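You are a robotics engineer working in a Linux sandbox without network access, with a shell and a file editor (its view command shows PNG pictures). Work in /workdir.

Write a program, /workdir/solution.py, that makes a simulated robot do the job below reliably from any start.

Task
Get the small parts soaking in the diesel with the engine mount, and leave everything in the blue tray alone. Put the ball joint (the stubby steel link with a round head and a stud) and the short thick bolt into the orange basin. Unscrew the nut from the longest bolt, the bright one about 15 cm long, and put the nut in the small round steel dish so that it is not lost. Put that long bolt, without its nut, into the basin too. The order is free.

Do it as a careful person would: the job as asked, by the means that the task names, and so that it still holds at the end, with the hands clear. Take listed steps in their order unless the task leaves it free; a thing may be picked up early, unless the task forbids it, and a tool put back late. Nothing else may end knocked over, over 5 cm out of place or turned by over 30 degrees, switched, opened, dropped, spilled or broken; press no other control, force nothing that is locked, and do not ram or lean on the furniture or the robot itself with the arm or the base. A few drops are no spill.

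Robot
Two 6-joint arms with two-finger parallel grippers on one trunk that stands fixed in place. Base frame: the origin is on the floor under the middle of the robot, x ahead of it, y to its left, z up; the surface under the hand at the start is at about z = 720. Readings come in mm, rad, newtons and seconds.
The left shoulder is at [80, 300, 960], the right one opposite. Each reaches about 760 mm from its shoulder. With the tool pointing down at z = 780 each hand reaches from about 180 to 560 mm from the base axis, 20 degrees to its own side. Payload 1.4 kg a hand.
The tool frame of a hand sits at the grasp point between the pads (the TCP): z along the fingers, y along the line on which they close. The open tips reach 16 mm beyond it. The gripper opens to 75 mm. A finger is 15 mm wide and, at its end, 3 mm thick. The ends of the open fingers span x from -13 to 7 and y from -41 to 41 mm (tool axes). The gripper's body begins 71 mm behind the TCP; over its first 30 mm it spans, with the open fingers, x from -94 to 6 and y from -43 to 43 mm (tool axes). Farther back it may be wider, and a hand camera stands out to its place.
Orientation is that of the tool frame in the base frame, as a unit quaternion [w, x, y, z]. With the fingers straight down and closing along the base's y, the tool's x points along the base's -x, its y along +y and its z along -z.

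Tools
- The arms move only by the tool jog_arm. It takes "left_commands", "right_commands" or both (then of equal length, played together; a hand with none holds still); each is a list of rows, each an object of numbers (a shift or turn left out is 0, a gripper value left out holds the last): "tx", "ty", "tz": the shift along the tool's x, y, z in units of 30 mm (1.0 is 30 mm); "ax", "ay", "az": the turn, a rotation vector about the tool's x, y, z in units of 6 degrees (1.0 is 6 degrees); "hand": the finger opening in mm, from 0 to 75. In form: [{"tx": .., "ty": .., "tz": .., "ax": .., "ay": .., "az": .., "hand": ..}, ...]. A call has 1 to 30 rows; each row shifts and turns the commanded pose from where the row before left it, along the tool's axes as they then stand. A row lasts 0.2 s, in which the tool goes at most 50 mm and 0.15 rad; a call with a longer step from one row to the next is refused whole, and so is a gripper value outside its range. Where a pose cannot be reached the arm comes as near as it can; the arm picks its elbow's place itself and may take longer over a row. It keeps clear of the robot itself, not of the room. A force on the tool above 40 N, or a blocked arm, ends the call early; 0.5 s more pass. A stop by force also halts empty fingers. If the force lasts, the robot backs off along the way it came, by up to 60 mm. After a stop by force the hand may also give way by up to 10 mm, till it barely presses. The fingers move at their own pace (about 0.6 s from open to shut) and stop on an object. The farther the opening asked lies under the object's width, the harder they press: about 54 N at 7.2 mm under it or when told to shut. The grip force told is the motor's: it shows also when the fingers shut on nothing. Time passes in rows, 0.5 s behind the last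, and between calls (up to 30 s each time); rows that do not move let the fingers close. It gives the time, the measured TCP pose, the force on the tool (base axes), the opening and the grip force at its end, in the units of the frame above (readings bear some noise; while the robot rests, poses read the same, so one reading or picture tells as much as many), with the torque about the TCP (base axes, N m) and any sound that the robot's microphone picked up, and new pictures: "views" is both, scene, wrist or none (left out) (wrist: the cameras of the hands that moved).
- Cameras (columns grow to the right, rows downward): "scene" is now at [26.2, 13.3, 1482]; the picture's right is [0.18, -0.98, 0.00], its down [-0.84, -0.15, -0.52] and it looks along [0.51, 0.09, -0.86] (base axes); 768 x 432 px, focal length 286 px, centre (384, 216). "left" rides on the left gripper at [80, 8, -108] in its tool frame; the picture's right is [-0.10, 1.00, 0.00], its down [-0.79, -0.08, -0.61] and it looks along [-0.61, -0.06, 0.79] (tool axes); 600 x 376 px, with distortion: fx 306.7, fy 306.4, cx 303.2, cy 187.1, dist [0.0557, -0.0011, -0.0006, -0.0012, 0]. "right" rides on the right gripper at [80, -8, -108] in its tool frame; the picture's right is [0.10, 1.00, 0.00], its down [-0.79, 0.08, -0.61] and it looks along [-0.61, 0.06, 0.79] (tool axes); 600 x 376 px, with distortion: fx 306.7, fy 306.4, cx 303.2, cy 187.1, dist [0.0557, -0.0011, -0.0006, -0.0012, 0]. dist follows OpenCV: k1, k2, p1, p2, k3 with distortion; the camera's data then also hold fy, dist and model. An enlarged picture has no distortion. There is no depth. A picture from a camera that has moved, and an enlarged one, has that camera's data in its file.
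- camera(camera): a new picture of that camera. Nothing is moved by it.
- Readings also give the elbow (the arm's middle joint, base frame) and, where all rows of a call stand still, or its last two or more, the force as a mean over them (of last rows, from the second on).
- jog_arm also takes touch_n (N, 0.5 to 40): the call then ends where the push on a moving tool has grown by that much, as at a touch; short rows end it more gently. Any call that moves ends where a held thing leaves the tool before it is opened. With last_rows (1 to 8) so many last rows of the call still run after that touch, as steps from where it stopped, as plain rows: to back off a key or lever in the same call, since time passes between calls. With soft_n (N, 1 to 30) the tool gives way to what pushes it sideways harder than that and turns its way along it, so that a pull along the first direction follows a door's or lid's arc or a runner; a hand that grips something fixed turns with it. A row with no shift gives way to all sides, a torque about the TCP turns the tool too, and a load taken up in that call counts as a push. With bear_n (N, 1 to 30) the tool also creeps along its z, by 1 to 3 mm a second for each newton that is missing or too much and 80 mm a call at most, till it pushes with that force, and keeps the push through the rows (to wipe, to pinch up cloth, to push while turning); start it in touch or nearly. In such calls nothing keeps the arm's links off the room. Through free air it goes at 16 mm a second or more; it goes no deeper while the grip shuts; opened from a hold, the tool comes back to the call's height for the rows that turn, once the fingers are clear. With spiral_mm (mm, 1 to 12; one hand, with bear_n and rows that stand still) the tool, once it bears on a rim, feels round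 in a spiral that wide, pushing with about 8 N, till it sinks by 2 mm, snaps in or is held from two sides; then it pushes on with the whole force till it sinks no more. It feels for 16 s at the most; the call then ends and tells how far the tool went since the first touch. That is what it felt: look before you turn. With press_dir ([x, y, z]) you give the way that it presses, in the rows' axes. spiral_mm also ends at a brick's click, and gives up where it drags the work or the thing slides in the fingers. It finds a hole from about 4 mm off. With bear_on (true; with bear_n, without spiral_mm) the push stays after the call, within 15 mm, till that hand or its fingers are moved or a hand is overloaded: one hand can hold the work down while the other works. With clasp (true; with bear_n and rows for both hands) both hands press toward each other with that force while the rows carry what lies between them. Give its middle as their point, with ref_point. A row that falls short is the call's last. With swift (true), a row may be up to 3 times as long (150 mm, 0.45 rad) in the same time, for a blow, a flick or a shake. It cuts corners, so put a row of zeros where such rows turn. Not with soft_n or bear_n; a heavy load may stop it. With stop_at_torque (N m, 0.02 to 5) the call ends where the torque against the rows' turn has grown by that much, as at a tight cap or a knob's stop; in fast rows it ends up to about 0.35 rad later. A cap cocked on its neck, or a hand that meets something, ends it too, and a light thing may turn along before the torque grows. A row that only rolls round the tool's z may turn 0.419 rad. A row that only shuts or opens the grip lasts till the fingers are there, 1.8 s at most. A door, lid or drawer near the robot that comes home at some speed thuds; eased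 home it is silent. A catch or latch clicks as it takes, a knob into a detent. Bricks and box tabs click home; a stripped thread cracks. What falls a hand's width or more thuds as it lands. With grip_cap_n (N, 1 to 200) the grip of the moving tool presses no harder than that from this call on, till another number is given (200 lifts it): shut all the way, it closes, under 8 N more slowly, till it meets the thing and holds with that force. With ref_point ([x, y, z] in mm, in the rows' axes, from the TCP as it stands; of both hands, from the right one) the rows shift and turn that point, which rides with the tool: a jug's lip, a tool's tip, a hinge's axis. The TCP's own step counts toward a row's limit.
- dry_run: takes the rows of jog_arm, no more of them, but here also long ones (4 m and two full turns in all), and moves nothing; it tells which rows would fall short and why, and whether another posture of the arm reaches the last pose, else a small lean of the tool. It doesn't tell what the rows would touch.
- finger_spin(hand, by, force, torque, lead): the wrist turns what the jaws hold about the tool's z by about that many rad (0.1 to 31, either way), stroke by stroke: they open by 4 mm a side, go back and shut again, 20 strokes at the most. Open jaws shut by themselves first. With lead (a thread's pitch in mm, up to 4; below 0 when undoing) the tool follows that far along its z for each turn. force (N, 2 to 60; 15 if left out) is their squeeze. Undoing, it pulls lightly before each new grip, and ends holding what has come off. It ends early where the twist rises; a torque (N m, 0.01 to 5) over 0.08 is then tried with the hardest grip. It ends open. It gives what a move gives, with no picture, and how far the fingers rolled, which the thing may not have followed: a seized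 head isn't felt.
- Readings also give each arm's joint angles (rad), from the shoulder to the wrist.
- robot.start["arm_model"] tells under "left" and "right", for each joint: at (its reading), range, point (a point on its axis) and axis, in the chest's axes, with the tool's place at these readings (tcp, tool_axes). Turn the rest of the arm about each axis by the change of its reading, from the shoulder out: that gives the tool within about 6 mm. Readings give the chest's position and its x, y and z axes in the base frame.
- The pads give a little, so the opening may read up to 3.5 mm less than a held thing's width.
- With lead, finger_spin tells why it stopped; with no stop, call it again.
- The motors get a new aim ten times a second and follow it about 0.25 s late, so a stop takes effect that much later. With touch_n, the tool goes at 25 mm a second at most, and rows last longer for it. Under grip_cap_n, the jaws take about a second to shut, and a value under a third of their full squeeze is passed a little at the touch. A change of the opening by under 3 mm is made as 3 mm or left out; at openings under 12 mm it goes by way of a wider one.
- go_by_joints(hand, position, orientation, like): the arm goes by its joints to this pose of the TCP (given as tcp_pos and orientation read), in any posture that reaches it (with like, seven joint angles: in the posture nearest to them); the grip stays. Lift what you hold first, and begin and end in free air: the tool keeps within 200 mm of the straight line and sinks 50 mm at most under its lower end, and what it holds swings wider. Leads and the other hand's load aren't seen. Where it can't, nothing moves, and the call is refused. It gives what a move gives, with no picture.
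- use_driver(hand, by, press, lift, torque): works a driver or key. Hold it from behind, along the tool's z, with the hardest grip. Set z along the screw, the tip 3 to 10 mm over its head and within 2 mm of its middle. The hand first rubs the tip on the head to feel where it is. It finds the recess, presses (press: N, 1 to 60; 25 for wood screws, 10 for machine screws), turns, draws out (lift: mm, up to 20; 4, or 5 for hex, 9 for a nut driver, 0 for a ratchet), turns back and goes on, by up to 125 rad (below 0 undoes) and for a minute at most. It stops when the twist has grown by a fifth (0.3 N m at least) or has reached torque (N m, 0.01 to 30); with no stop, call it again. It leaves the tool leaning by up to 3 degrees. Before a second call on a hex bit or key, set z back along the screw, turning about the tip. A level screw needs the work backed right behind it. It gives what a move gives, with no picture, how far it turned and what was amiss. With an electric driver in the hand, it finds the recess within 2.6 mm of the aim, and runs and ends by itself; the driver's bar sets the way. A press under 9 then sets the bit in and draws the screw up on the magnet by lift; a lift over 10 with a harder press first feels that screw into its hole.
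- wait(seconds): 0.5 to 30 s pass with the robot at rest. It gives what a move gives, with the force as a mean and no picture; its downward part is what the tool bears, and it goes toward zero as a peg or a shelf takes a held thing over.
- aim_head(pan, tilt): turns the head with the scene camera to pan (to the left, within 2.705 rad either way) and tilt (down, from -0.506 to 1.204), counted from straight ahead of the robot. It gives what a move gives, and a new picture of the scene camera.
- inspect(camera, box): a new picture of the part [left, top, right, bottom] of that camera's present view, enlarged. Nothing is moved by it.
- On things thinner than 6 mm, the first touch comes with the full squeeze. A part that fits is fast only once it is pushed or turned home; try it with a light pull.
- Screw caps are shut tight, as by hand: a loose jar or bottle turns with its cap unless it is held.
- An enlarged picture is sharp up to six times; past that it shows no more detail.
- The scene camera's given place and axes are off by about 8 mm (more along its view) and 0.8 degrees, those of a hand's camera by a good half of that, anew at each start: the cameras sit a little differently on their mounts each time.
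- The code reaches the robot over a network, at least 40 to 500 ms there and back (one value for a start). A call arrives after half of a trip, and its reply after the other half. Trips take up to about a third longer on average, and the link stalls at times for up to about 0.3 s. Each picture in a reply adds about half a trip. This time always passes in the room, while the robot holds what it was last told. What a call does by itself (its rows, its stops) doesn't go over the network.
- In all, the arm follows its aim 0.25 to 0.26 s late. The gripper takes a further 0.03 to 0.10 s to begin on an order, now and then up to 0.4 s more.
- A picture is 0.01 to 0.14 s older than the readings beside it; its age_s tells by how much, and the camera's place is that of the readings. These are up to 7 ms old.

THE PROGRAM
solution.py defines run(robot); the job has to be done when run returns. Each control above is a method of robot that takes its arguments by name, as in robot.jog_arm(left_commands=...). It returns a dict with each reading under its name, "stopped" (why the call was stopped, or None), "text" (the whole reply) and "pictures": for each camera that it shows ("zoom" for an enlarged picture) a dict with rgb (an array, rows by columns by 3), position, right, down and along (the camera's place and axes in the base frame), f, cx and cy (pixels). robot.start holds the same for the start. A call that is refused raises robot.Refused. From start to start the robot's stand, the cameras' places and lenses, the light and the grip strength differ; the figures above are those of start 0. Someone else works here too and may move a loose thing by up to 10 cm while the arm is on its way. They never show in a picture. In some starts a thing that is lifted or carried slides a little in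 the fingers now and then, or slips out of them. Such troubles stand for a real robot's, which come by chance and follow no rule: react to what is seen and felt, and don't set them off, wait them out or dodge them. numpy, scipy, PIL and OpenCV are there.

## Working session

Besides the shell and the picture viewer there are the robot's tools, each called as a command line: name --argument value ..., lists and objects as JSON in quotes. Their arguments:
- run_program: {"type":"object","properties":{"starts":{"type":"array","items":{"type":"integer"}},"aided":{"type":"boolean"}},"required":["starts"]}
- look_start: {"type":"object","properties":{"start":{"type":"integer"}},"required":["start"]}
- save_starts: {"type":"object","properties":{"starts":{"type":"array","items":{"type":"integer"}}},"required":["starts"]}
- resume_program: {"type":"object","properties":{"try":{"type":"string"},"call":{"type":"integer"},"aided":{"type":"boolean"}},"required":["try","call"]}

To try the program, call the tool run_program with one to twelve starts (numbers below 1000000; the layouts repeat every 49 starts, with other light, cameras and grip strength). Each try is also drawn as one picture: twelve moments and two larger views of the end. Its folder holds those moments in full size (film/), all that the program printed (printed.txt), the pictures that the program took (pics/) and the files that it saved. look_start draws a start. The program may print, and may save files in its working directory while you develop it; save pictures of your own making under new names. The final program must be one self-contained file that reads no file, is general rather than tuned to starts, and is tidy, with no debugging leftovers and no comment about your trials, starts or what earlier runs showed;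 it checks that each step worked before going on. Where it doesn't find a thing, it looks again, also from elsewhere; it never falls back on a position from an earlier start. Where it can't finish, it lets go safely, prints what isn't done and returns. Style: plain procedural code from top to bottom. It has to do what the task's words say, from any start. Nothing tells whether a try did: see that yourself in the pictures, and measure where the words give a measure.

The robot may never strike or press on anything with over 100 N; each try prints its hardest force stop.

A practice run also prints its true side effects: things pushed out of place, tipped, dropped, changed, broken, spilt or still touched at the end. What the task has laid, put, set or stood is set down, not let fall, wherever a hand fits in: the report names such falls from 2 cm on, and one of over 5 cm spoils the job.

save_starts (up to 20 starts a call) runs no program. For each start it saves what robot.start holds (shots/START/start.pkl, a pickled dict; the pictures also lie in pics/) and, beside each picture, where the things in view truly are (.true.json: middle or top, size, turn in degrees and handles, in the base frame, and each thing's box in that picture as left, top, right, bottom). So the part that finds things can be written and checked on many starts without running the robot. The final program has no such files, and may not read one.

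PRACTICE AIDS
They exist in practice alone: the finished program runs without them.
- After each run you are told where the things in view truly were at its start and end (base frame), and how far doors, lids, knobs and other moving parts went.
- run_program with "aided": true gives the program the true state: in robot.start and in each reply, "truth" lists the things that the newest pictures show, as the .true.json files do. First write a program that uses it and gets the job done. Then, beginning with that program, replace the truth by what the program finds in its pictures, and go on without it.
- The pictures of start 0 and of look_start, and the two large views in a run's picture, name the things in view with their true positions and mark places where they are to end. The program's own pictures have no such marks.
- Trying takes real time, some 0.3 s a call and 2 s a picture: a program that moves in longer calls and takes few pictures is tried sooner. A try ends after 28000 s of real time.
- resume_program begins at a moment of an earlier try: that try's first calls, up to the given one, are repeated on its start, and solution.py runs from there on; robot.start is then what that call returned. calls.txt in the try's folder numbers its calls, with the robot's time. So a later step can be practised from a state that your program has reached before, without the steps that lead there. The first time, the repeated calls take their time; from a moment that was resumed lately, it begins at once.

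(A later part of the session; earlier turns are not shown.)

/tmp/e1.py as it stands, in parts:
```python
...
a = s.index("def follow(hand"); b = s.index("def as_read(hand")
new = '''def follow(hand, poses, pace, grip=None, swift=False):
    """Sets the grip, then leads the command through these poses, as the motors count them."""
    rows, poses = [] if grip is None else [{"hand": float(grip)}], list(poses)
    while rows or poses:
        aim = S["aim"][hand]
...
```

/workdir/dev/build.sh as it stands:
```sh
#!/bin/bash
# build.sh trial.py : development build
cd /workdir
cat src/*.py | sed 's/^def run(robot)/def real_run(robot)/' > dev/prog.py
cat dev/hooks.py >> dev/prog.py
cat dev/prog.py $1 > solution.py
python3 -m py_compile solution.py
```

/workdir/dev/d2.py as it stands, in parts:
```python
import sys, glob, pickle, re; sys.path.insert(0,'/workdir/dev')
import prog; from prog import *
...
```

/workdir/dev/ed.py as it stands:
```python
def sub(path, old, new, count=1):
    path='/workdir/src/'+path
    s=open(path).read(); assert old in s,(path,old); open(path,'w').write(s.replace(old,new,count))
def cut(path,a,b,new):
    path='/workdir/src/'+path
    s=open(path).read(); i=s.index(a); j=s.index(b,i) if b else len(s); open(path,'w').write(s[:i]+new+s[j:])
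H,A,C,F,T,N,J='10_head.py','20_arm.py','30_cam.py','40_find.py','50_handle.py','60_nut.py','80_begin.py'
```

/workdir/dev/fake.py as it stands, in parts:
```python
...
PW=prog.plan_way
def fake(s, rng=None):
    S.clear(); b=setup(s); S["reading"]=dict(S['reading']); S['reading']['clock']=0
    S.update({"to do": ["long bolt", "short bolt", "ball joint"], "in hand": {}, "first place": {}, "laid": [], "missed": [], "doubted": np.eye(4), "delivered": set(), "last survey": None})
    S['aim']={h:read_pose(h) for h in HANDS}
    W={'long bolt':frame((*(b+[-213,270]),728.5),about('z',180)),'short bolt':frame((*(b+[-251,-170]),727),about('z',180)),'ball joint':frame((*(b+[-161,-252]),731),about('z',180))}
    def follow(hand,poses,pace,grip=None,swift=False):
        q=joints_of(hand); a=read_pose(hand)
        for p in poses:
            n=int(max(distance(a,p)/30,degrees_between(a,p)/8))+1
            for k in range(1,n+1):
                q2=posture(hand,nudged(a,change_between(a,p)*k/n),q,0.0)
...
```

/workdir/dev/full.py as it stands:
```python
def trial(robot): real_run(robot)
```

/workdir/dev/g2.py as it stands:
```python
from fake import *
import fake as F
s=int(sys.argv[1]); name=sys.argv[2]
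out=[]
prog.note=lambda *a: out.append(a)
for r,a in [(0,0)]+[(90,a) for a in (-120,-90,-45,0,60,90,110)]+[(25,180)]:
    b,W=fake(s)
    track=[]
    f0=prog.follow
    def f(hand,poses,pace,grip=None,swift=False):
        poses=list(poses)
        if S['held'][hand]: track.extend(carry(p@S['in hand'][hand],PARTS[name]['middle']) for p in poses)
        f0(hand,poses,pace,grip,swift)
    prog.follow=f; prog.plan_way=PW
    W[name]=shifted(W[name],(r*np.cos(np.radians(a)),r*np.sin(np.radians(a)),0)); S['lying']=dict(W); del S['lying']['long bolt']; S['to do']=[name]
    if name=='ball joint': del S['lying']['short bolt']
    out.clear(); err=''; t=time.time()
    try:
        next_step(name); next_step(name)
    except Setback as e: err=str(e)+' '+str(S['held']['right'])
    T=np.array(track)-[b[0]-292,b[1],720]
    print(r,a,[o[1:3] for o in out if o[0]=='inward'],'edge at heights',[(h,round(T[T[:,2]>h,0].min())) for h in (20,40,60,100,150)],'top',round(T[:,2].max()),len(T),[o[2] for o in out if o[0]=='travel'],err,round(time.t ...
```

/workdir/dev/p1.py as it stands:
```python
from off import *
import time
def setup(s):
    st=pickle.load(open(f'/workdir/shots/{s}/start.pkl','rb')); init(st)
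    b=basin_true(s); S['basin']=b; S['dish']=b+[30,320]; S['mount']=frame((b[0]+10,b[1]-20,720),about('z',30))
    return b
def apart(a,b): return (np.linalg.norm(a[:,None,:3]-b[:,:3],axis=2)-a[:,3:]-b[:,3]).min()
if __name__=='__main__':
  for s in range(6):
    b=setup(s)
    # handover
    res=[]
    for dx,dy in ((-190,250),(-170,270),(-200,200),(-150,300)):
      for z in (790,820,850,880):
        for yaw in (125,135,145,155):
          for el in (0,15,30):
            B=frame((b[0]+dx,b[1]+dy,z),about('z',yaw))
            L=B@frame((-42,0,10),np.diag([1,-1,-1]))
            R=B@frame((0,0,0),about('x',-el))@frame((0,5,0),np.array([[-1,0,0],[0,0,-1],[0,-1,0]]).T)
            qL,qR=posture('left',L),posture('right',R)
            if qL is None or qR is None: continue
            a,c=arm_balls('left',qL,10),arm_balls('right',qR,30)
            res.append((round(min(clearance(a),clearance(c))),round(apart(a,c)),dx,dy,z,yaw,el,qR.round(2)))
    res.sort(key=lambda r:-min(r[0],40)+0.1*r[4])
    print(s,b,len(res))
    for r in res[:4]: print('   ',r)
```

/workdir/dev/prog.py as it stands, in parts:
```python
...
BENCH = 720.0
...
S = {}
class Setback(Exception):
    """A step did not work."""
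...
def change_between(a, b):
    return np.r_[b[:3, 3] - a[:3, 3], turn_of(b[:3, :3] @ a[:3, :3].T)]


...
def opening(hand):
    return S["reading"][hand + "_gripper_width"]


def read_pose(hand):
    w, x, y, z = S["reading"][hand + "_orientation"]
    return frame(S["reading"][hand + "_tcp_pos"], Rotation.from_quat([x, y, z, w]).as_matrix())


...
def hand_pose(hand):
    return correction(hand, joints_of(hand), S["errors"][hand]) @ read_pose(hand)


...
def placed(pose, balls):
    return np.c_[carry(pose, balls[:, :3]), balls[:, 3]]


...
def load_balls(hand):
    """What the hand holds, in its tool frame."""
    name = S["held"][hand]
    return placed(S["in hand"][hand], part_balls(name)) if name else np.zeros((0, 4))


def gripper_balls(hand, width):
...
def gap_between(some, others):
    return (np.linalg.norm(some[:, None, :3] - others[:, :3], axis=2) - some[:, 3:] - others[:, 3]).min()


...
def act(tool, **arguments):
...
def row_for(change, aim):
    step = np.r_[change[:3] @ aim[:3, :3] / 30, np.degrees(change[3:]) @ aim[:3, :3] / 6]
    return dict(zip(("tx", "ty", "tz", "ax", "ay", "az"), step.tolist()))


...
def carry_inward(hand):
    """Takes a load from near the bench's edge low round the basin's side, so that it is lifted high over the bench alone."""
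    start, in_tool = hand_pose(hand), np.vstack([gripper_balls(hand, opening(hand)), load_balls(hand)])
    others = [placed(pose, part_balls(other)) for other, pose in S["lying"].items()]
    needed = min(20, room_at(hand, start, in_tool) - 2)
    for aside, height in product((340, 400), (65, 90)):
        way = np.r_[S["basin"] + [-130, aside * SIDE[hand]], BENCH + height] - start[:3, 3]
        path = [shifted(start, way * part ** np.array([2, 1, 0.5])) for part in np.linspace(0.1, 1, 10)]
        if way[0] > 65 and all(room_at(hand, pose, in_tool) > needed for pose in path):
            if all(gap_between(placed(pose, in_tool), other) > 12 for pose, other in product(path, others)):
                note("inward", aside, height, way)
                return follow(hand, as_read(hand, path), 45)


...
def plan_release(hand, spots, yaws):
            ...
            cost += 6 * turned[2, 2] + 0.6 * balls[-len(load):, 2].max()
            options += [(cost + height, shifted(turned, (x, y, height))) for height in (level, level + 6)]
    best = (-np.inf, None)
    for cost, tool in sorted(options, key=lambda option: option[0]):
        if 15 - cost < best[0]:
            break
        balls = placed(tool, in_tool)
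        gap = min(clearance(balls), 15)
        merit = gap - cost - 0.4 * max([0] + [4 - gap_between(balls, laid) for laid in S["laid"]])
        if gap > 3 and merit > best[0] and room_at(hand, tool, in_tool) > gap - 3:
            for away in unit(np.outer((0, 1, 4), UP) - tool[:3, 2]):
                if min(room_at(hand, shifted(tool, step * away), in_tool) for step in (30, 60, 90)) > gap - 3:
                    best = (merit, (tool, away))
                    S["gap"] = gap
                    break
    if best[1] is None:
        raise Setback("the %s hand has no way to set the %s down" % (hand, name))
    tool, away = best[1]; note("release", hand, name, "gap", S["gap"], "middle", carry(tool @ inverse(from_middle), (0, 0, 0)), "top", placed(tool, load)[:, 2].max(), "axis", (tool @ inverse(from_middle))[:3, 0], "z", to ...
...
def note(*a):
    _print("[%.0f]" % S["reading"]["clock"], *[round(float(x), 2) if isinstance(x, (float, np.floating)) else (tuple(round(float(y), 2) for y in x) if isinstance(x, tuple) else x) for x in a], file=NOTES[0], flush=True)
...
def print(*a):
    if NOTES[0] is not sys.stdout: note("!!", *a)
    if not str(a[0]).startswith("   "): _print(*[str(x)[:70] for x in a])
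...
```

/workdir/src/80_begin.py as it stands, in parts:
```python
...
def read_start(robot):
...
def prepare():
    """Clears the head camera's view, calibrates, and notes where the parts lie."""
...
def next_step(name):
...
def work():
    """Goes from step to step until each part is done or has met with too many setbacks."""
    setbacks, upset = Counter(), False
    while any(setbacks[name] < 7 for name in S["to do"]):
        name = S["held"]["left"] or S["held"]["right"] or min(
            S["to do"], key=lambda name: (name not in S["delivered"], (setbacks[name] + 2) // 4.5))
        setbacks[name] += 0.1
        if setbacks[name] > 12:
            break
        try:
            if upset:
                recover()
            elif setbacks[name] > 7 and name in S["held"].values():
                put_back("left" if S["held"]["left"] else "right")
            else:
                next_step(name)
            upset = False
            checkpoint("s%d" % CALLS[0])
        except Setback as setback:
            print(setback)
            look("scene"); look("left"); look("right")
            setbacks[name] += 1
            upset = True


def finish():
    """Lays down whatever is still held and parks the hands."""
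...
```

```bash
cd /workdir; cat > /tmp/e.py <<'EOF'
import sys; sys.path.insert(0,'/workdir/dev')
from ed import *
sub(T,'for aside, height in product((340, 400), (65, 90)):','for height, aside, bend in product((60, 90), (340, 400), (1.2, 2)):')
sub(T,'np.array([2, 1, 0.5])','np.array([bend, 1, 0.6])')
sub(T,'note("inward", aside, height, way)','note("inward", aside, height, bend, way)')
EOF
python3 /tmp/e.py; dev/build.sh dev/full.py; sed -i 's/o\[1:3\] for o in out/o[1:4] for o in out/' dev/g2.py; cd dev; (python3 g2.py 0 "short bolt" > /tmp/a.txt 2>&1) & (python3 g2.py 1 "short bolt" > /tmp/b.txt 2>&1); wait; cat /tmp/a.txt /tmp/b.txt; cd ..
cat > dev/t34.py <<'EOF'
_follow = follow
DROP = Counter()
def follow(hand, poses, pace, grip=None, swift=False):
    poses, name, caller = list(poses), S["held"][hand], sys._getframe(1).f_code.co_name
    seed = int(abs(S["chest"][0] * 1000 + S["lens"]["left"]["focal"][0] * 100))
    part = [0.3, 0.5, 0.7, 0.9, 1.2, 1.35][(seed + 2 * DROP[name] + 3 * (name == "ball joint")) % 6]
    if name and pace == 45 and DROP[name] < (2 if name == "short bolt" else 1) and caller == ("carry_inward" if part < 1 else "travel"):
        DROP[name] += 1
        k = int(part % 1 * len(poses)); rows, aim = [], S["aim"][hand]
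        for i, p in enumerate(poses[:k + 3]):
            rows.append(dict(row_for(change_between(aim, p), aim), **({"hand": 32.0} if i >= k - 1 else {}))); aim = p
        try:
            act("jog_arm", **{hand + "_commands": rows}, swift=True)
        finally:
            S["aim"][hand] = read_pose(hand)
        note("DROP at", name, part, hand_pose(hand)[:3, 3] - np.r_[S["basin"], BENCH])
        raise Setback("test drop")
    return _follow(hand, poses, pace, grip, swift)
def trial(robot):
    read_start(robot)
    prepare()
    S["to do"] = ["short bolt", "ball joint"]
    work()
    finish()
    print(S["to do"])
EOF
dev/build.sh dev/t34.py
```

```text
0 0 [(340, 60, 2)] edge at heights [(20, 33), (40, 55), (60, 169), (100, 187), (150, 219)] top 221 42 []  5
90 -120 [(340, 60, 1.2)] edge at heights [(20, -4), (40, 36), (60, 165), (100, 165), (150, 172)] top 216 47 []  2
90 -90 [(340, 60, 1.2)] edge at heights [(20, 41), (40, 70), (60, 165), (100, 165), (150, 172)] top 216 47 []  2
90 -45 [] edge at heights [(20, 100), (40, 107), (60, 112), (100, 115), (150, 115)] top 214 36 []  4
90 0 [] edge at heights [(20, 117), (40, 117), (60, 120), (100, 120), (150, 120)] top 235 50 [45]  6
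90 60 [(340, 60, 1.2)] edge at heights [(20, 71), (40, 105), (60, 178), (100, 189), (150, 237)] top 276 48 []  5
90 90 [(340, 60, 2)] edge at heights [(20, 32), (40, 54), (60, 175), (100, 195), (150, 216)] top 263 46 []  5
90 110 [(340, 60, 2)] edge at heights [(20, 6), (40, 21), (60, 177), (100, 197), (150, 224)] top 270 45 []  4
25 180 [(340, 60, 1.2)] edge at heights [(20, 12), (40, 48), (60, 181), (100, 200), (150, 228)] top 270 41 []  4
0 0 [(340, 60, 2)] edge at heights [(20, 33), (40, 55), (60, 170), (100, 179), (150, 193)] top 242 41 []  5
90 -120 [(340, 60, 1.2)] edge at heights [(20, -4), (40, 36), (60, 168), (100, 180), (150, 197)] top 250 45 []  3
90 -90 [(340, 60, 1.2)] edge at heights [(20, 41), (40, 70), (60, 168), (100, 180), (150, 197)] top 250 45 []  3
90 -45 [] edge at heights [(20, 100), (40, 100), (60, 100), (100, 100), (150, 100)] top 203 31 []  5
90 0 [] edge at heights [(20, 117), (40, 117), (60, 125), (100, 141), (150, 151)] top 254 50 [45]  6
90 60 [(340, 60, 1.2)] edge at heights [(20, 71), (40, 105), (60, 173), (100, 173), (150, 196)] top 254 54 [45]  6
90 90 [(340, 60, 2)] edge at heights [(20, 27), (40, 51), (60, 173), (100, 202), (150, 238)] top 276 42 []  5
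90 110 [(340, 60, 2)] edge at heights [(20, 2), (40, 29), (60, 170), (100, 179), (150, 193)] top 242 41 []  5
25 180 [(340, 60, 1.2)] edge at heights [(20, 12), (40, 49), (60, 171), (100, 183), (150, 188)] top 262 41 []  5
```

run_program --starts '[66,67,68,69,70,71]' --aided true

```text
start 66: the program ran to its end; ended at 428 s after 243 calls; force stops 0; side effects: none; picture: runs/036_start66/film.png
truly, at the start (base frame, mm): ball joint middle [456.0, -303.0, 730.0], turned -90.0 degrees; wash basin middle [640.0, -50.0, 789.0], turned -90.0 degrees; thick short bolt middle [389.0, -220.0, 727.0], turned -90.0 degrees; longest bolt middle [427.0, 220.0, 728.0], turned -90.0 degrees; ball stud middle [479.0, -334.0, 732.0], turned to -0.0 degrees (shut 0.0, open 22.0); bolt nut middle [378.0, 220.0, 728.0], turned -90.0 degrees; wash rag middle [599.0, -141.0, 733.0], its own corners [[570.0, -169.0, 750.0], [632.0, -170.0, 740.0], [629.0, -111.0, 724.0], [568.0, -110.0, 729.0]], 96% lying open; steel parts dish middle [670.0, 270.0, 741.0], turned -90.0 degrees; emery paper middle [578.0, -23.0, 734.0], its own corners [[570.0, -52.0, 724.0], [609.0, -20.0, 724.0], [583.0, 7.0, 724.0], [545.0, -26.0, 730.0]], 83% lying open; engine mount middle [687.0, -47.0, 793.0], turned 120.0 degrees; stud nut middle [680.0, -10.0, 832.0], turned 120.0 degrees; mount bracket middle [650.0, 646.0, 745.0], turned -90.0 degrees
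truly, at the end (base frame, mm): ball joint middle [515.0, -181.0, 730.0], turned -145.0 degrees; wash basin middle [640.0, -50.0, 789.0], turned -90.0 degrees; longest bolt middle [427.0, 220.0, 728.0], turned -90.0 degrees; mount bracket middle [650.0, 646.0, 745.0], turned -90.0 degrees; ball stud middle [502.0, -217.0, 732.0], turned to -0.9 degrees (shut 0.0, open 22.0)
truly, parts that move: ball stud turns from 0 (shut) to 22 (open) degrees: -0 at the start, -0.9 to -0 on the way, -0.9 at the end
test drop
the short bolt has slipped from the right hand
test drop
the short bolt has slipped from the right hand
test drop
the ball joint has slipped from the right hand
neither hand can reach the ball joint
neither hand can reach the ball joint
neither hand can reach the ball joint
neither hand can reach the ball joint
neither hand can reach the ball joint
['ball joint']
real 986 cpu 122 MB 303

start 67: the program ran to its end; ended at 408 s after 204 calls; force stops 0; side effects: none; picture: runs/036_start67/film.png
truly, at the start (base frame, mm): ball joint middle [406.0, -353.0, 730.0], turned -90.0 degrees; wash basin middle [590.0, -100.0, 789.0], turned -90.0 degrees; thick short bolt middle [339.0, -270.0, 727.0], turned -90.0 degrees; longest bolt middle [377.0, 170.0, 728.0], turned -90.0 degrees; ball stud middle [429.0, -384.0, 732.0], turned to -0.0 degrees (shut 0.0, open 22.0); bolt nut middle [328.0, 170.0, 728.0], turned -90.0 degrees; wash rag middle [549.0, -191.0, 733.0], its own corners [[520.0, -219.0, 750.0], [582.0, -220.0, 740.0], [579.0, -161.0, 724.0], [518.0, -160.0, 729.0]], 96% lying open; steel parts dish middle [620.0, 220.0, 741.0], turned -90.0 degrees; emery paper middle [528.0, -73.0, 734.0], its own corners [[520.0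, -102.0, 724.0], [559.0, -70.0, 724.0], [533.0, -43.0, 724.0], [495.0, -76.0, 730.0]], 83% lying open; engine mount middle [637.0, -97.0, 793.0], turned 120.0 degrees; stud nut middle [630.0, -60.0, 832.0], turned 120.0 degrees; mount bracket middle [600.0, 596.0, 745.0], turned -90.0 degrees
truly, at the end (base frame, mm): ball joint middle [538.0, -158.0, 735.0], turned 24.0 degrees; wash basin middle [590.0, -100.0, 789.0], turned -90.0 degrees; thick short bolt middle [609.0, -174.0, 733.0], turned -136.0 degrees; longest bolt middle [377.0, 170.0, 728.0], turned -90.0 degrees; mount bracket middle [600.0, 596.0, 745.0], turned -90.0 degrees; bolt nut middle [328.0, 170.0, 728.0], turned -90.0 degrees
truly, parts that move: ball stud turns from 0 (shut) to 22 (open) degrees: -0 at the start, -0 to -0 on the way, -0 at the end
test drop
the short bolt has slipped from the right hand
test drop
the ball joint has slipped from the right hand
[]
real 967 cpu 83 MB 291

start 68: the program ran to its end; ended at 373 s after 226 calls; force stops 0; side effects: none; picture: runs/036_start68/film.png
truly, at the start (base frame, mm): ball joint middle [456.0, -253.0, 730.0], turned -90.0 degrees; wash basin middle [640.0, 0.0, 789.0], turned -90.0 degrees; thick short bolt middle [389.0, -170.0, 727.0], turned -90.0 degrees; longest bolt middle [427.0, 270.0, 728.0], turned -90.0 degrees; bolt nut middle [378.0, 270.0, 728.0], turned -90.0 degrees; ball stud middle [479.0, -284.0, 732.0], turned to -0.0 degrees (shut 0.0, open 22.0); steel parts dish middle [670.0, 320.0, 741.0], turned -90.0 degrees; wash rag middle [599.0, -91.0, 733.0], its own corners [[570.0, -119.0, 750.0], [632.0, -120.0, 740.0], [629.0, -61.0, 724.0], [568.0, -60.0, 729.0]], 96% lying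 open; emery paper middle [578.0, 27.0, 734.0], its own corners [[570.0, -2.0, 724.0], [609.0, 30.0, 724.0], [583.0, 57.0, 724.0], [545.0, 24.0, 730.0]], 83% lying open; engine mount middle [687.0, 3.0, 793.0], turned 120.0 degrees
truly, at the end (base frame, mm): ball joint middle [589.0, -61.0, 737.0], turned 14.0 degrees; wash basin middle [640.0, 0.0, 789.0], turned -90.0 degrees; longest bolt middle [427.0, 270.0, 728.0], turned -90.0 degrees; mount bracket middle [650.0, 696.0, 745.0], turned -90.0 degrees
truly, parts that move: ball stud turns from 0 (shut) to 22 (open) degrees: -0 at the start, -0 to -0 on the way, -0 at the end
the short bolt is not where it was
test drop
the short bolt has slipped from the right hand
test drop
the ball joint has slipped from the right hand
[]
real 957 cpu 93 MB 295

start 69: the program ran to its end; ended at 486 s after 270 calls; force stops 0; side effects: none; picture: runs/036_start69/film.png
truly, at the start (base frame, mm): ball joint middle [406.0, -303.0, 730.0], turned -90.0 degrees; wash basin middle [590.0, -50.0, 789.0], turned -90.0 degrees; thick short bolt middle [339.0, -220.0, 727.0], turned -90.0 degrees; longest bolt middle [377.0, 220.0, 728.0], turned -90.0 degrees; ball stud middle [429.0, -334.0, 732.0], turned to -0.0 degrees (shut 0.0, open 22.0); bolt nut middle [328.0, 220.0, 728.0], turned -90.0 degrees; wash rag middle [549.0, -141.0, 733.0], its own corners [[520.0, -169.0, 750.0], [582.0, -170.0, 740.0], [579.0, -111.0, 724.0], [518.0, -110.0, 729.0]], 96% lying open; steel parts dish middle [620.0, 270.0, 741.0], turned -90.0 degrees; emery paper middle [528.0, -23.0, 734.0], its own corners [[520.0, -52.0, 724.0], [559.0, -20.0, 724.0], [533.0, 7.0, 724.0], [495.0, -26.0, 730.0]],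 83% lying open; engine mount middle [637.0, -47.0, 793.0], turned 120.0 degrees; stud nut middle [630.0, -10.0, 832.0], turned 120.0 degrees; mount bracket middle [600.0, 646.0, 745.0], turned -90.0 degrees
truly, at the end (base frame, mm): ball joint middle [551.0, -114.0, 734.0], turned 39.0 degrees; wash basin middle [590.0, -50.0, 789.0], turned -90.0 degrees; longest bolt middle [377.0, 220.0, 728.0], turned -90.0 degrees; mount bracket middle [600.0, 646.0, 745.0], turned -90.0 degrees
truly, parts that move: ball stud turns from 0 (shut) to 22 (open) degrees: -0 at the start, -0.3 to -0 on the way, -0.3 at the end
test drop
the short bolt has slipped from the right hand
the short bolt is not where it was
the short bolt is not where it was
test drop
the ball joint has slipped from the right hand
test drop
the short bolt has slipped from the right hand
[]
real 1131 cpu 105 MB 300

start 70: the program ran to its end; ended at 414 s after 244 calls; force stops 0; side effects: ball joint was let fall 2 cm into its place; picture: runs/036_start70/film.png
truly, at the start (base frame, mm): ball joint middle [506.0, -303.0, 730.0], turned -90.0 degrees; wash basin middle [690.0, -50.0, 789.0], turned -90.0 degrees; thick short bolt middle [439.0, -220.0, 727.0], turned -90.0 degrees; longest bolt middle [477.0, 220.0, 728.0], turned -90.0 degrees; bolt nut middle [428.0, 220.0, 728.0], turned -90.0 degrees; ball stud middle [529.0, -334.0, 732.0], turned to -0.0 degrees (shut 0.0, open 22.0); wash rag middle [649.0, -141.0, 733.0], its own corners [[620.0, -169.0, 750.0], [682.0, -170.0, 740.0], [679.0, -111.0, 724.0], [618.0, -110.0, 729.0]], 96% lying open; steel parts dish middle [720.0, 270.0, 741.0], turned -90.0 degrees; emery paper middle [628.0, -23.0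, 734.0], its own corners [[620.0, -52.0, 724.0], [659.0, -20.0, 724.0], [633.0, 7.0, 724.0], [595.0, -26.0, 730.0]], 83% lying open; engine mount middle [737.0, -47.0, 793.0], turned 120.0 degrees
truly, at the end (base frame, mm): ball joint middle [648.0, -113.0, 738.0], turned -171.0 degrees; wash basin middle [690.0, -50.0, 789.0], turned -90.0 degrees; longest bolt middle [477.0, 220.0, 728.0], turned -90.0 degrees; bolt nut middle [428.0, 220.0, 728.0], turned -90.0 degrees
truly, parts that move: ball stud turns from 0 (shut) to 22 (open) degrees: -0 at the start, -0.1 to -0 on the way, -0.1 at the end
test drop
the short bolt has slipped from the right hand
test drop
the short bolt has slipped from the right hand
test drop
the ball joint has slipped from the right hand
[]
real 1014 cpu 109 MB 292

start 71: the program ran to its end; ended at 423 s after 316 calls; force stops 0; side effects: short bolt was dropped, not set down; thick short bolt was let fall 5 cm into its place; picture: runs/036_start71/film.png
truly, at the start (base frame, mm): ball joint middle [456.0, -353.0, 730.0], turned -90.0 degrees; wash basin middle [640.0, -100.0, 789.0], turned -90.0 degrees; thick short bolt middle [389.0, -270.0, 727.0], turned -90.0 degrees; longest bolt middle [427.0, 170.0, 728.0], turned -90.0 degrees; ball stud middle [479.0, -384.0, 732.0], turned to -0.0 degrees (shut 0.0, open 22.0); bolt nut middle [378.0, 170.0, 728.0], turned -90.0 degrees; wash rag middle [599.0, -191.0, 733.0], its own corners [[570.0, -219.0, 750.0], [632.0, -220.0, 740.0], [629.0, -161.0, 724.0], [568.0, -160.0, 729.0]], 96% lying open; emery paper middle [578.0, -73.0, 734.0], its own corners [[570.0, -102.0, 724.0], [609.0, -70.0, 724.0], [583.0, -43.0, 724.0], [545.0, -76.0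, 730.0]], 83% lying open; steel parts dish middle [670.0, 220.0, 741.0], turned -90.0 degrees; engine mount middle [687.0, -97.0, 793.0], turned 120.0 degrees; stud nut middle [680.0, -60.0, 832.0], turned 120.0 degrees; mount bracket middle [650.0, 596.0, 745.0], turned -90.0 degrees
truly, at the end (base frame, mm): ball joint middle [611.0, -159.0, 735.0], turned 53.0 degrees; wash basin middle [640.0, -100.0, 789.0], turned -90.0 degrees; thick short bolt middle [440.0, -406.0, 727.0], turned -169.0 degrees; longest bolt middle [427.0, 170.0, 728.0], turned -90.0 degrees; mount bracket middle [650.0, 596.0, 745.0], turned -90.0 degrees; bolt nut middle [378.0, 170.0, 728.0], turned -90.0 degrees
truly, parts that move: ball stud turns from 0 (shut) to 22 (open) degrees: -0 at the start, -2.1 to 9.8 on the way, 9.8 at the end
test drop
the short bolt has slipped from the right hand
the short bolt is not where it was
the right hand missed the short bolt
test drop
the ball joint has slipped from the right hand
the ball joint is not where it was
test drop
the short bolt has slipped from the right hand
the short bolt is not where it was
the right hand missed the short bolt
the ball joint is not where it was
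['short bolt']
real 1075 cpu 124 MB 300
```

```bash
cd /workdir; f() { grep -v "basin \[\|mount \|dish scene\|checkpoint\|truth longest\|above grasp\|at grasp\|test drop\|real \|truth steel\|truth wash\|truth engine\|truth bolt nut\|new in basin 0\|has slipped" runs/036_start$1/notes.txt | tail -n +6 | cut -c1-175 | sed 's/   truth/ T/; s/thick short bolt/sb/; s/ball joint/bj/g; s/short bolt/sb/g; s/\.0\b//g'; }; echo == 71; f 71; echo == 66;  f 66 | grep -A3 DROP; echo == 70; f 70 | tail -28;  for s in 67 68 69; do echo == $s; f $s | grep -A2 DROP | grep "DROP\| T "; done
```

```text
== 71
[92] grasp right sb merit 12.4 gap 16 z [ 0.41 -0.02 -0.91] y [0.06 1.   0.  ] grip [ 7.47 -0.   11.06]
[135] sb score 0.78 at [ 386. -269.  727.] yaw 180 roll 0 next 0
[145]  T sb [390, -268, 727] -93
[146] gripped sb 7.7 [-3.46 -0.64 -1.54] [-2.6, 0.1, 2.6]
[146]  T sb [382, -269, 745] -93
[148] inward 340 60 2 [ 133.24 -172.08   21.71]
[148]  T sb [436, -374, 727] -92
[150] DROP at sb 0.7 [-127.37 -338.52   61.78]
[158] sb score 0.6 at [ 436. -374.  727.] yaw 173.33 roll 0 next 0.41
[158] grasp right sb merit 2.06 gap 2.06 z [ 0.  0. -1.] y [0.12 0.99 0.  ] grip [ 3.  0. 10.]
[168] sb score 0.43 at [ 479. -358.  727.] yaw 193.33 roll 0 next 0
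[168] !! the sb is not where it was
[173] sb score 0.61 at [ 436. -374.  727.] yaw 173.33 roll 0 next 0.41
[173] grasp right sb merit 2.06 gap 2.06 z [ 0.  0. -1.] y [0.12 0.99 0.  ] grip [ 3.  0. 10.]
[190] gripped sb 0 [ -2.98  -9.78 -14.93] [-0.1, 1.3, 19.8]
[190] !! the right hand missed the sb
[196] bj score 0.49 at [ 478. -351.  731.] yaw 183.33 roll 0 next 0.42
[196] grasp right bj merit 2.44 gap 2.44 z [-0.  0. -1.] y [-0.06  1.    0.  ] grip [40. -0.  6.]
[212] bj score 0.4 at [ 479. -351.  731.] yaw 190 roll 0 next 0
[225] gripped bj 17.1 [-2.79  1.93 -3.49] [-0.9, 0.5, 11.5]
[226] release right bj gap 15 middle [ 605.77 -155.39  745.03] top 750.27 axis [ 0.49 -0.85  0.17] z [ 0.24 -0.06 -0.97] away [-0.24  0.06  0.97]
[226]  T bj [447, -395, 733] -164
[226]  T sb [432, -377, 727] -87
[226] !!    SOUND ['heard: thud']
[234] DROP at bj 1.35 [-170.18 -293.27  159.85]
[241] bj score 0.45 at [ 474. -392.  731.] yaw 190 roll 180 next 0.4
[241] grasp right bj merit 7 gap 7 z [-0.  0. -1.] y [-0.17  0.98  0.  ] grip [40.  0. -6.]
[256] bj score 0.35 at [ 474. -396.  731.] yaw 163.33 roll 180 next 0
[256] !! the bj is not where it was
[262] sb score 0.62 at [ 433. -376.  727.] yaw 176.67 roll 0 next 0.42
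[262] grasp right sb merit 0.48 gap 4.48 z [-0.01 -0.17 -0.98] y [ 0.06  0.98 -0.17] grip [ 3.   -1.97 11.15]
[272] sb score 0.5 at [ 435. -376.  727.] yaw 180 roll 0 next 0
[278]  T bj [473, -410, 734] 175
[283]  T sb [434, -373, 727] -91
[284] gripped sb 8.1 [-2.92 -1.49  0.14] [0.7, 0.9, 6.8]
[284]  T sb [428, -372, 736] -92
[286] release right sb gap 15 middle [ 648.82 -185.96  738.45] top 742.09 axis [ 0.49 -0.85  0.17] z [ 0.38  0.03 -0.93] away [-0.38 -0.03  0.93]
[286]  T bj [474, -395, 734] 128
[286]  T sb [441, -407, 727] -170
[292] DROP at sb 1.2 [-180.57 -315.43  101.09]
[298] sb score 0.63 at [ 517. -428.  727.] yaw 320 roll 0 next 0.52
[298] grasp right sb merit 2.2 gap 16 z [ 0.16 -0.13 -0.98] y [0.64 0.77 0.  ] grip [ 0.71  0.   10.9 ]
[309] sb score 0.57 at [ 497. -478.  727.] yaw 286.67 roll 0 next 0
[309] !! the sb is not where it was
[314] sb score 0.63 at [ 517. -428.  727.] yaw 320 roll 0 next 0.52
[314] grasp right sb merit 2.2 gap 16 z [ 0.16 -0.13 -0.98] y [0.64 0.77 0.  ] grip [ 0.71  0.   10.9 ]
[331] gripped sb 0 [ 0.86 -0.3  -1.75] [-5.1, 1.4, 1.5]
[331] !! the right hand missed the sb
[337] bj score 0.45 at [ 491. -407.  731.] yaw 236.67 roll 180 next 0.42
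[337] grasp right bj merit 16 gap 16 z [-0.  0. -1.] y [-0.84  0.55  0.  ] grip [40.  0. -6.]
[351] bj score 0.29 at [ 488. -408.  731.] yaw 200 roll 180 next 0
[351] !! the bj is not where it was
[359] bj score 0.45 at [ 491. -407.  731.] yaw 236.67 roll 180 next 0.42
[359] grasp right bj merit 16 gap 16 z [-0.  0. -1.] y [-0.84  0.55  0.  ] grip [40.  0. -6.]
[379]  T bj [472, -393, 732] 147
[380] gripped bj 8.2 [-0.5  -0.81 -1.06] [-0.5, 1.1, 2.4]
[380]  T bj [463, -391, 740] 143
[382] release right bj gap 15 middle [ 605.77 -155.39  743.63] top 750.4 axis [ 0.  1. -0.] z [ 0.17 -0.   -0.98] away [-0.17  0.    0.98]
[382] travel right 45 56 top 946.89
[382]  T bj [517, -282, 917] 90
[394]  T bj [596, -175, 824] -6
[401]  T bj [601, -176, 829] 15
[402]  T bj [613, -173, 762] 16
[405]  T bj [615, -173, 759] 39
[407]  T bj [613, -175, 755] -13
[408]  T bj [614, -175, 746] -11
[409] at release [ 0.46  0.71 -2.08]
[409]  T bj [611, -166, 738] 41
[410]  T bj [611, -159, 735] 53
[421] new in basin 4415
[421] !! ['sb']
== 66
[191] DROP at sb 0.7 [-125.81 -337.72   63.02]
[202] sb score 0.72 at [ 389. -371.  727.] yaw 126.67 roll 0 next 0.55
[202] grasp right sb merit 16 gap 16 z [ 0.  0. -1.] y [0.8 0.6 0. ] grip [ 3.  0. 10.]
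[216] sb score 0.67 at [ 390. -371.  727.] yaw 123.33 roll 0 next 0
--
[235] DROP at sb 1.2 [-136.52 -312.73  109.82]
[244] grasp right bj merit 16 gap 16 z [-0.  0. -1.] y [-0.06  1.    0.  ] grip [40. -0.  6.]
[256] bj score 0.53 at [ 478. -301.  731.] yaw 190 roll 0 next 0
[264]  T bj [457, -301, 730] -95
--
[278] DROP at bj 1.35 [ -85.4  -243.29  208.19]
[285] bj score 0.39 at [ 526. -197.  731.] yaw 130 roll 0 next 0.33
[285] !! neither hand can reach the bj
[285] sb score 0.69 at [ 506. -390.  727.] yaw 346.67 roll 0 next 0.54
== 70
[317]  T bj [624, -126, 829] -139
[318]  T bj [624, -126, 831] -139
[319]  T bj [662, -106, 783] -138
[322]  T bj [660, -107, 767] -139
[326]  T bj [664, -104, 758] -139
[328] at release [-0.46 -0.34 -3.14]
[328]  T bj [672, -107, 734] -144
[342] new in basin 2729
[342] sb score 0.76 at [ 487. -394.  727.] yaw 140 roll 0 next 0.61
[342] grasp right sb merit 16 gap 16 z [ 0.  0. -1.] y [0.64 0.77 0.  ] grip [ 3.  0. 10.]
[357] sb score 0.7 at [ 489. -394.  727.] yaw 140 roll 0 next 0
[367] gripped sb 8 [-0.54 -0.45 -2.47] [-1.2, -0.1, 3.3]
[367]  T sb [480, -393, 735] 56
[369] release right sb gap 14.14 middle [ 698.82 -135.96  740.87] top 744.51 axis [ 0.49 -0.85  0.17] z [ 0.51  0.12 -0.85] away [-0.51 -0.12  0.85]
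[369] travel right 45 41 top 964.98
[369]  T sb [585, -287, 900] -174
[381]  T sb [649, -150, 807] -151
[384]  T sb [652, -146, 812] -151
[385]  T sb [693, -132, 751] -151
[393]  T bj [666, -108, 735] -153
[393]  T sb [695, -132, 742] -151
[395]  T sb [696, -134, 738] -151
[396] at release [ 0.66  0.72 -1.3 ]
[396]  T bj [663, -109, 736] -157
[396]  T sb [701, -130, 734] -152
[398]  T bj [648, -113, 738] -171
[410] new in basin 6640
[410] !! []
== 67
[192] DROP at sb 1.2 [ -81.3  -318.29  142.29]
[319] DROP at bj 0.5 [-149.68 -319.57   55.82]
== 68
[198] DROP at sb 1.2 [-166.71 -251.99  152.01]
[231] DROP at bj 0.5 [-149.14 -319.03   53.75]
== 69
[190] DROP at sb 0.3 [-215.57 -270.98   50.93]
[285] DROP at bj 0.9 [-132.4  -336.82   59.21]
[409] DROP at sb 0.7 [-121.23 -336.8    65.68]
```

```bash
cd /workdir; cat > /tmp/e.py <<'EOF'
import sys; sys.path.insert(0,'/workdir/dev')
from ed import *
sub(J,'"to do": ["long bolt", "short bolt", "ball joint"]','"to do": ["long bolt", "ball joint", "short bolt"]')
sub(J,'setbacks[name] < 7 for','setbacks[name] < 9 for')
sub(J,'setbacks[name] > 12:','setbacks[name] > 14:')
sub(J,'setbacks[name] > 7 and','setbacks[name] > 9 and')
EOF
python3 /tmp/e.py; sed -i 's/"to do": \["long bolt", "short bolt", "ball joint"\]/"to do": ["long bolt", "ball joint", "short bolt"]/' dev/fake.py; sed -i 's/\["short bolt", "ball joint"\]/["ball joint", "short bolt"]/' dev/t30.py dev/t34.py; dev/build.sh dev/full.py
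cat > dev/g3.py <<'EOF'
from fake import *
def nt(*a):
    if a[0] in ('release','inward','grasp') and (a[0]=='inward' or 'ball' in a[2] or 'short' in a[2]): print('  ',*[np.round(x,2) if not isinstance(x,str) else x for x in a][:14])
prog.note=nt
SD=prog.set_down
def sd(hand,tool,away):
    if S['laid']:
        g=placed(tool,gripper_balls(hand,opening(hand)+14)); l=placed(tool,load_balls(hand))
        print('      gaps to laid: gripper',[round(gap_between(g,x)) for x in S['laid']],'load',[round(gap_between(l,x)) for x in S['laid']])
    SD(hand,tool,away)
prog.set_down=sd
for s in map(int,sys.argv[1:]):
    b,W=fake(s); prog.plan_way=PW; print('-----',s,b)
    try:
        while S['to do']: next_step(S['to do'][0])
    except Setback as e: print('SETBACK',e)
EOF
cd dev; (python3 g3.py 0 1 2 > /tmp/a.txt 2>&1) & (python3 g3.py 3 4 5 > /tmp/b.txt 2>&1); wait; cat /tmp/a.txt /tmp/b.txt | grep -v grasp | cut -c1-170
```

```text
----- 0 [ 590. -100.]
   inward 340 60 1.2 [ 71.01 -88.    16.99]
   release right ball joint gap 14.5 middle [ 555.77 -159.39  741.66] top 741.66 axis [ 0.5  -0.87 -0.  ] z [-0. -0. -1.] away
      gaps to laid: gripper [11] load [-10]
   inward 340 60 1.2 [ 136.18 -166.74   17.67]
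   release right short bolt gap 15 middle [ 589.36 -181.57  738.09] top 741.73 axis [ 0.    0.98 -0.17] z [ 0.46 -0.54 -0.71] away
      gaps to laid: gripper [-3, -5] load [-5, 8]
----- 1 [640.   0.]
   inward 340 60 1.2 [ 71.01 -88.02  16.97]
   release right ball joint gap 15 middle [600.57 -62.39 747.22] top 752.46 axis [ 0.7  -0.7   0.17] z [ 0.24  0.   -0.97] away
      gaps to laid: gripper [8] load [-4]
   inward 340 60 1.2 [ 136.55 -170.02   17.66]
   release right short bolt gap 13.91 middle [648.82 -89.96 740.33] top 743.97 axis [-0.7   0.7  -0.17] z [ 0.61 -0.17 -0.77] away
      gaps to laid: gripper [-3, -9] load [-9, 15]
----- 2 [590. -50.]
   inward 340 60 1.2 [ 71.   -87.96  16.91]
   release right ball joint gap 15 middle [ 546.31 -101.    739.  ] top 739.0 axis [ 0.71 -0.71 -0.  ] z [-0. -0. -1.] away
      gaps to laid: gripper [9] load [-10]
   inward 340 60 1.2 [ 136.2  -166.69   17.61]
   release right short bolt gap 15 middle [ 598.82 -139.96  741.41] top 745.05 axis [-0.49  0.85 -0.17] z [ 0.55 -0.32 -0.77] away
      gaps to laid: gripper [-2, 2] load [-11, 15]
----- 3 [690. -50.]
   release right ball joint gap 15 middle [ 655.77 -109.39  747.85] top 757.86 axis [ 0.49 -0.85  0.17] z [ 0.38  0.03 -0.93] away
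      gaps to laid: gripper [8] load [-1]
   inward 340 60 1.2 [ 136.62 -170.     17.63]
   release right short bolt gap 15 middle [ 698.82 -139.96  741.41] top 745.05 axis [-0.49  0.85 -0.17] z [ 0.66 -0.24 -0.71] away
      gaps to laid: gripper [-2, -10] load [-10, 20]
----- 4 [ 640. -100.]
   inward 340 60 1.2 [ 70.95 -87.96  16.92]
   release right ball joint gap 15 middle [ 605.77 -159.39  745.08] top 751.85 axis [ 0.5  -0.87 -0.  ] z [ 0.15  0.09 -0.98] away
      gaps to laid: gripper [12] load [-4]
   inward 340 60 1.2 [ 136.59 -169.95   17.59]
   release right short bolt gap 15 middle [ 648.82 -189.96  741.41] top 745.05 axis [-0.49  0.85 -0.17] z [ 0.55 -0.32 -0.77] away
      gaps to laid: gripper [2, -1] load [-7, 19]
----- 5 [640. -50.]
   inward 340 60 1.2 [ 71.06 -87.96  17.05]
   release right ball joint gap 15 middle [ 605.77 -109.39  745.08] top 751.85 axis [ 0.5  -0.87 -0.  ] z [ 0.15  0.09 -0.98] away
      gaps to laid: gripper [12] load [-4]
   inward 340 60 1.2 [ 136.68 -169.96   17.74]
   release right short bolt gap 15 middle [ 648.82 -139.96  741.41] top 745.05 axis [-0.49  0.85 -0.17] z [ 0.55 -0.32 -0.77] away
      gaps to laid: gripper [-2, -1] load [-11, 19]
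```

```bash
cd /workdir; cat > /tmp/e.py <<'EOF'
import sys; sys.path.insert(0,'/workdir/dev')
from ed import *
sub(T,'''        merit = gap - cost - 0.4 * max([0] + [4 - gap_between(balls, laid) for laid in S["laid"]])
''','''        merit = gap - cost - sum(weight * max([0] + [4 - gap_between(some, laid) for laid in S["laid"]])
                                 for some, weight in ((balls[:-len(load)], 0.8), (balls[-len(load):], 0.3)))
''')
EOF
python3 /tmp/e.py;  dev/build.sh dev/full.py; cd dev; (time python3 g3.py 0 1 2 > /tmp/a.txt 2>&1) 2>&1 | grep real & (python3 g3.py 3 4 5 > /tmp/b.txt 2>&1); wait; cat /tmp/a.txt /tmp/b.txt | grep -v "grasp\|inward" | cut -c1-170
```

```text
real	1m17.380s
----- 0 [ 590. -100.]
   release right ball joint gap 14.5 middle [ 555.77 -159.39  741.66] top 741.66 axis [ 0.5  -0.87 -0.  ] z [-0. -0. -1.] away
      gaps to laid: gripper [11] load [-10]
   release right short bolt gap 15 middle [ 598.82 -189.96  744.1 ] top 744.1 axis [-0.71  0.71 -0.  ] z [ 0.51 -0.07 -0.86] away
      gaps to laid: gripper [0, 5] load [-12, 13]
----- 1 [640.   0.]
   release right ball joint gap 15 middle [600.57 -62.39 747.22] top 752.46 axis [ 0.7  -0.7   0.17] z [ 0.24  0.   -0.97] away
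      gaps to laid: gripper [8] load [-4]
   release right short bolt gap 12.84 middle [648.82 -89.96 742.54] top 742.54 axis [-0.87  0.5  -0.  ] z [ 0.51  0.07 -0.86] away
      gaps to laid: gripper [-5, -3] load [-9, 8]
----- 2 [590. -50.]
   release right ball joint gap 15 middle [ 546.31 -101.    739.  ] top 739.0 axis [ 0.71 -0.71 -0.  ] z [-0. -0. -1.] away
      gaps to laid: gripper [9] load [-10]
   release right short bolt gap 15 middle [ 598.82 -139.96  744.1 ] top 744.1 axis [-0.71  0.71 -0.  ] z [ 0.51 -0.07 -0.86] away
      gaps to laid: gripper [0, 8] load [-12, 11]
----- 3 [690. -50.]
   release right ball joint gap 15 middle [ 655.77 -109.39  747.85] top 757.86 axis [ 0.49 -0.85  0.17] z [ 0.38  0.03 -0.93] away
      gaps to laid: gripper [8] load [-1]
   release right short bolt gap 15 middle [ 698.82 -139.96  741.41] top 745.05 axis [-0.49  0.85 -0.17] z [ 0.66 -0.24 -0.71] away
      gaps to laid: gripper [-2, -10] load [-10, 20]
----- 4 [ 640. -100.]
   release right ball joint gap 15 middle [ 605.77 -159.39  745.08] top 751.85 axis [ 0.5  -0.87 -0.  ] z [ 0.15  0.09 -0.98] away
      gaps to laid: gripper [12] load [-4]
   release right short bolt gap 15 middle [ 648.82 -189.96  745.19] top 745.19 axis [-0.5   0.87 -0.  ] z [ 0.47 -0.2  -0.86] away
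      gaps to laid: gripper [4, 4] load [-6, 18]
----- 5 [640. -50.]
   release right ball joint gap 15 middle [ 605.77 -109.39  745.08] top 751.85 axis [ 0.5  -0.87 -0.  ] z [ 0.15  0.09 -0.98] away
      gaps to laid: gripper [12] load [-4]
   release right short bolt gap 15 middle [ 648.82 -139.96  744.1 ] top 744.1 axis [-0.71  0.71 -0.  ] z [ 0.51 -0.07 -0.86] away
      gaps to laid: gripper [0, 3] load [-12, 13]
```

```bash
cd /workdir; python3 dev/final.py; cp solution.py dev/final_v3.py; rm -rf /tmp/src_v3; cp -r src /tmp/src_v3
```

```text
1398 lines; dropped 30
```

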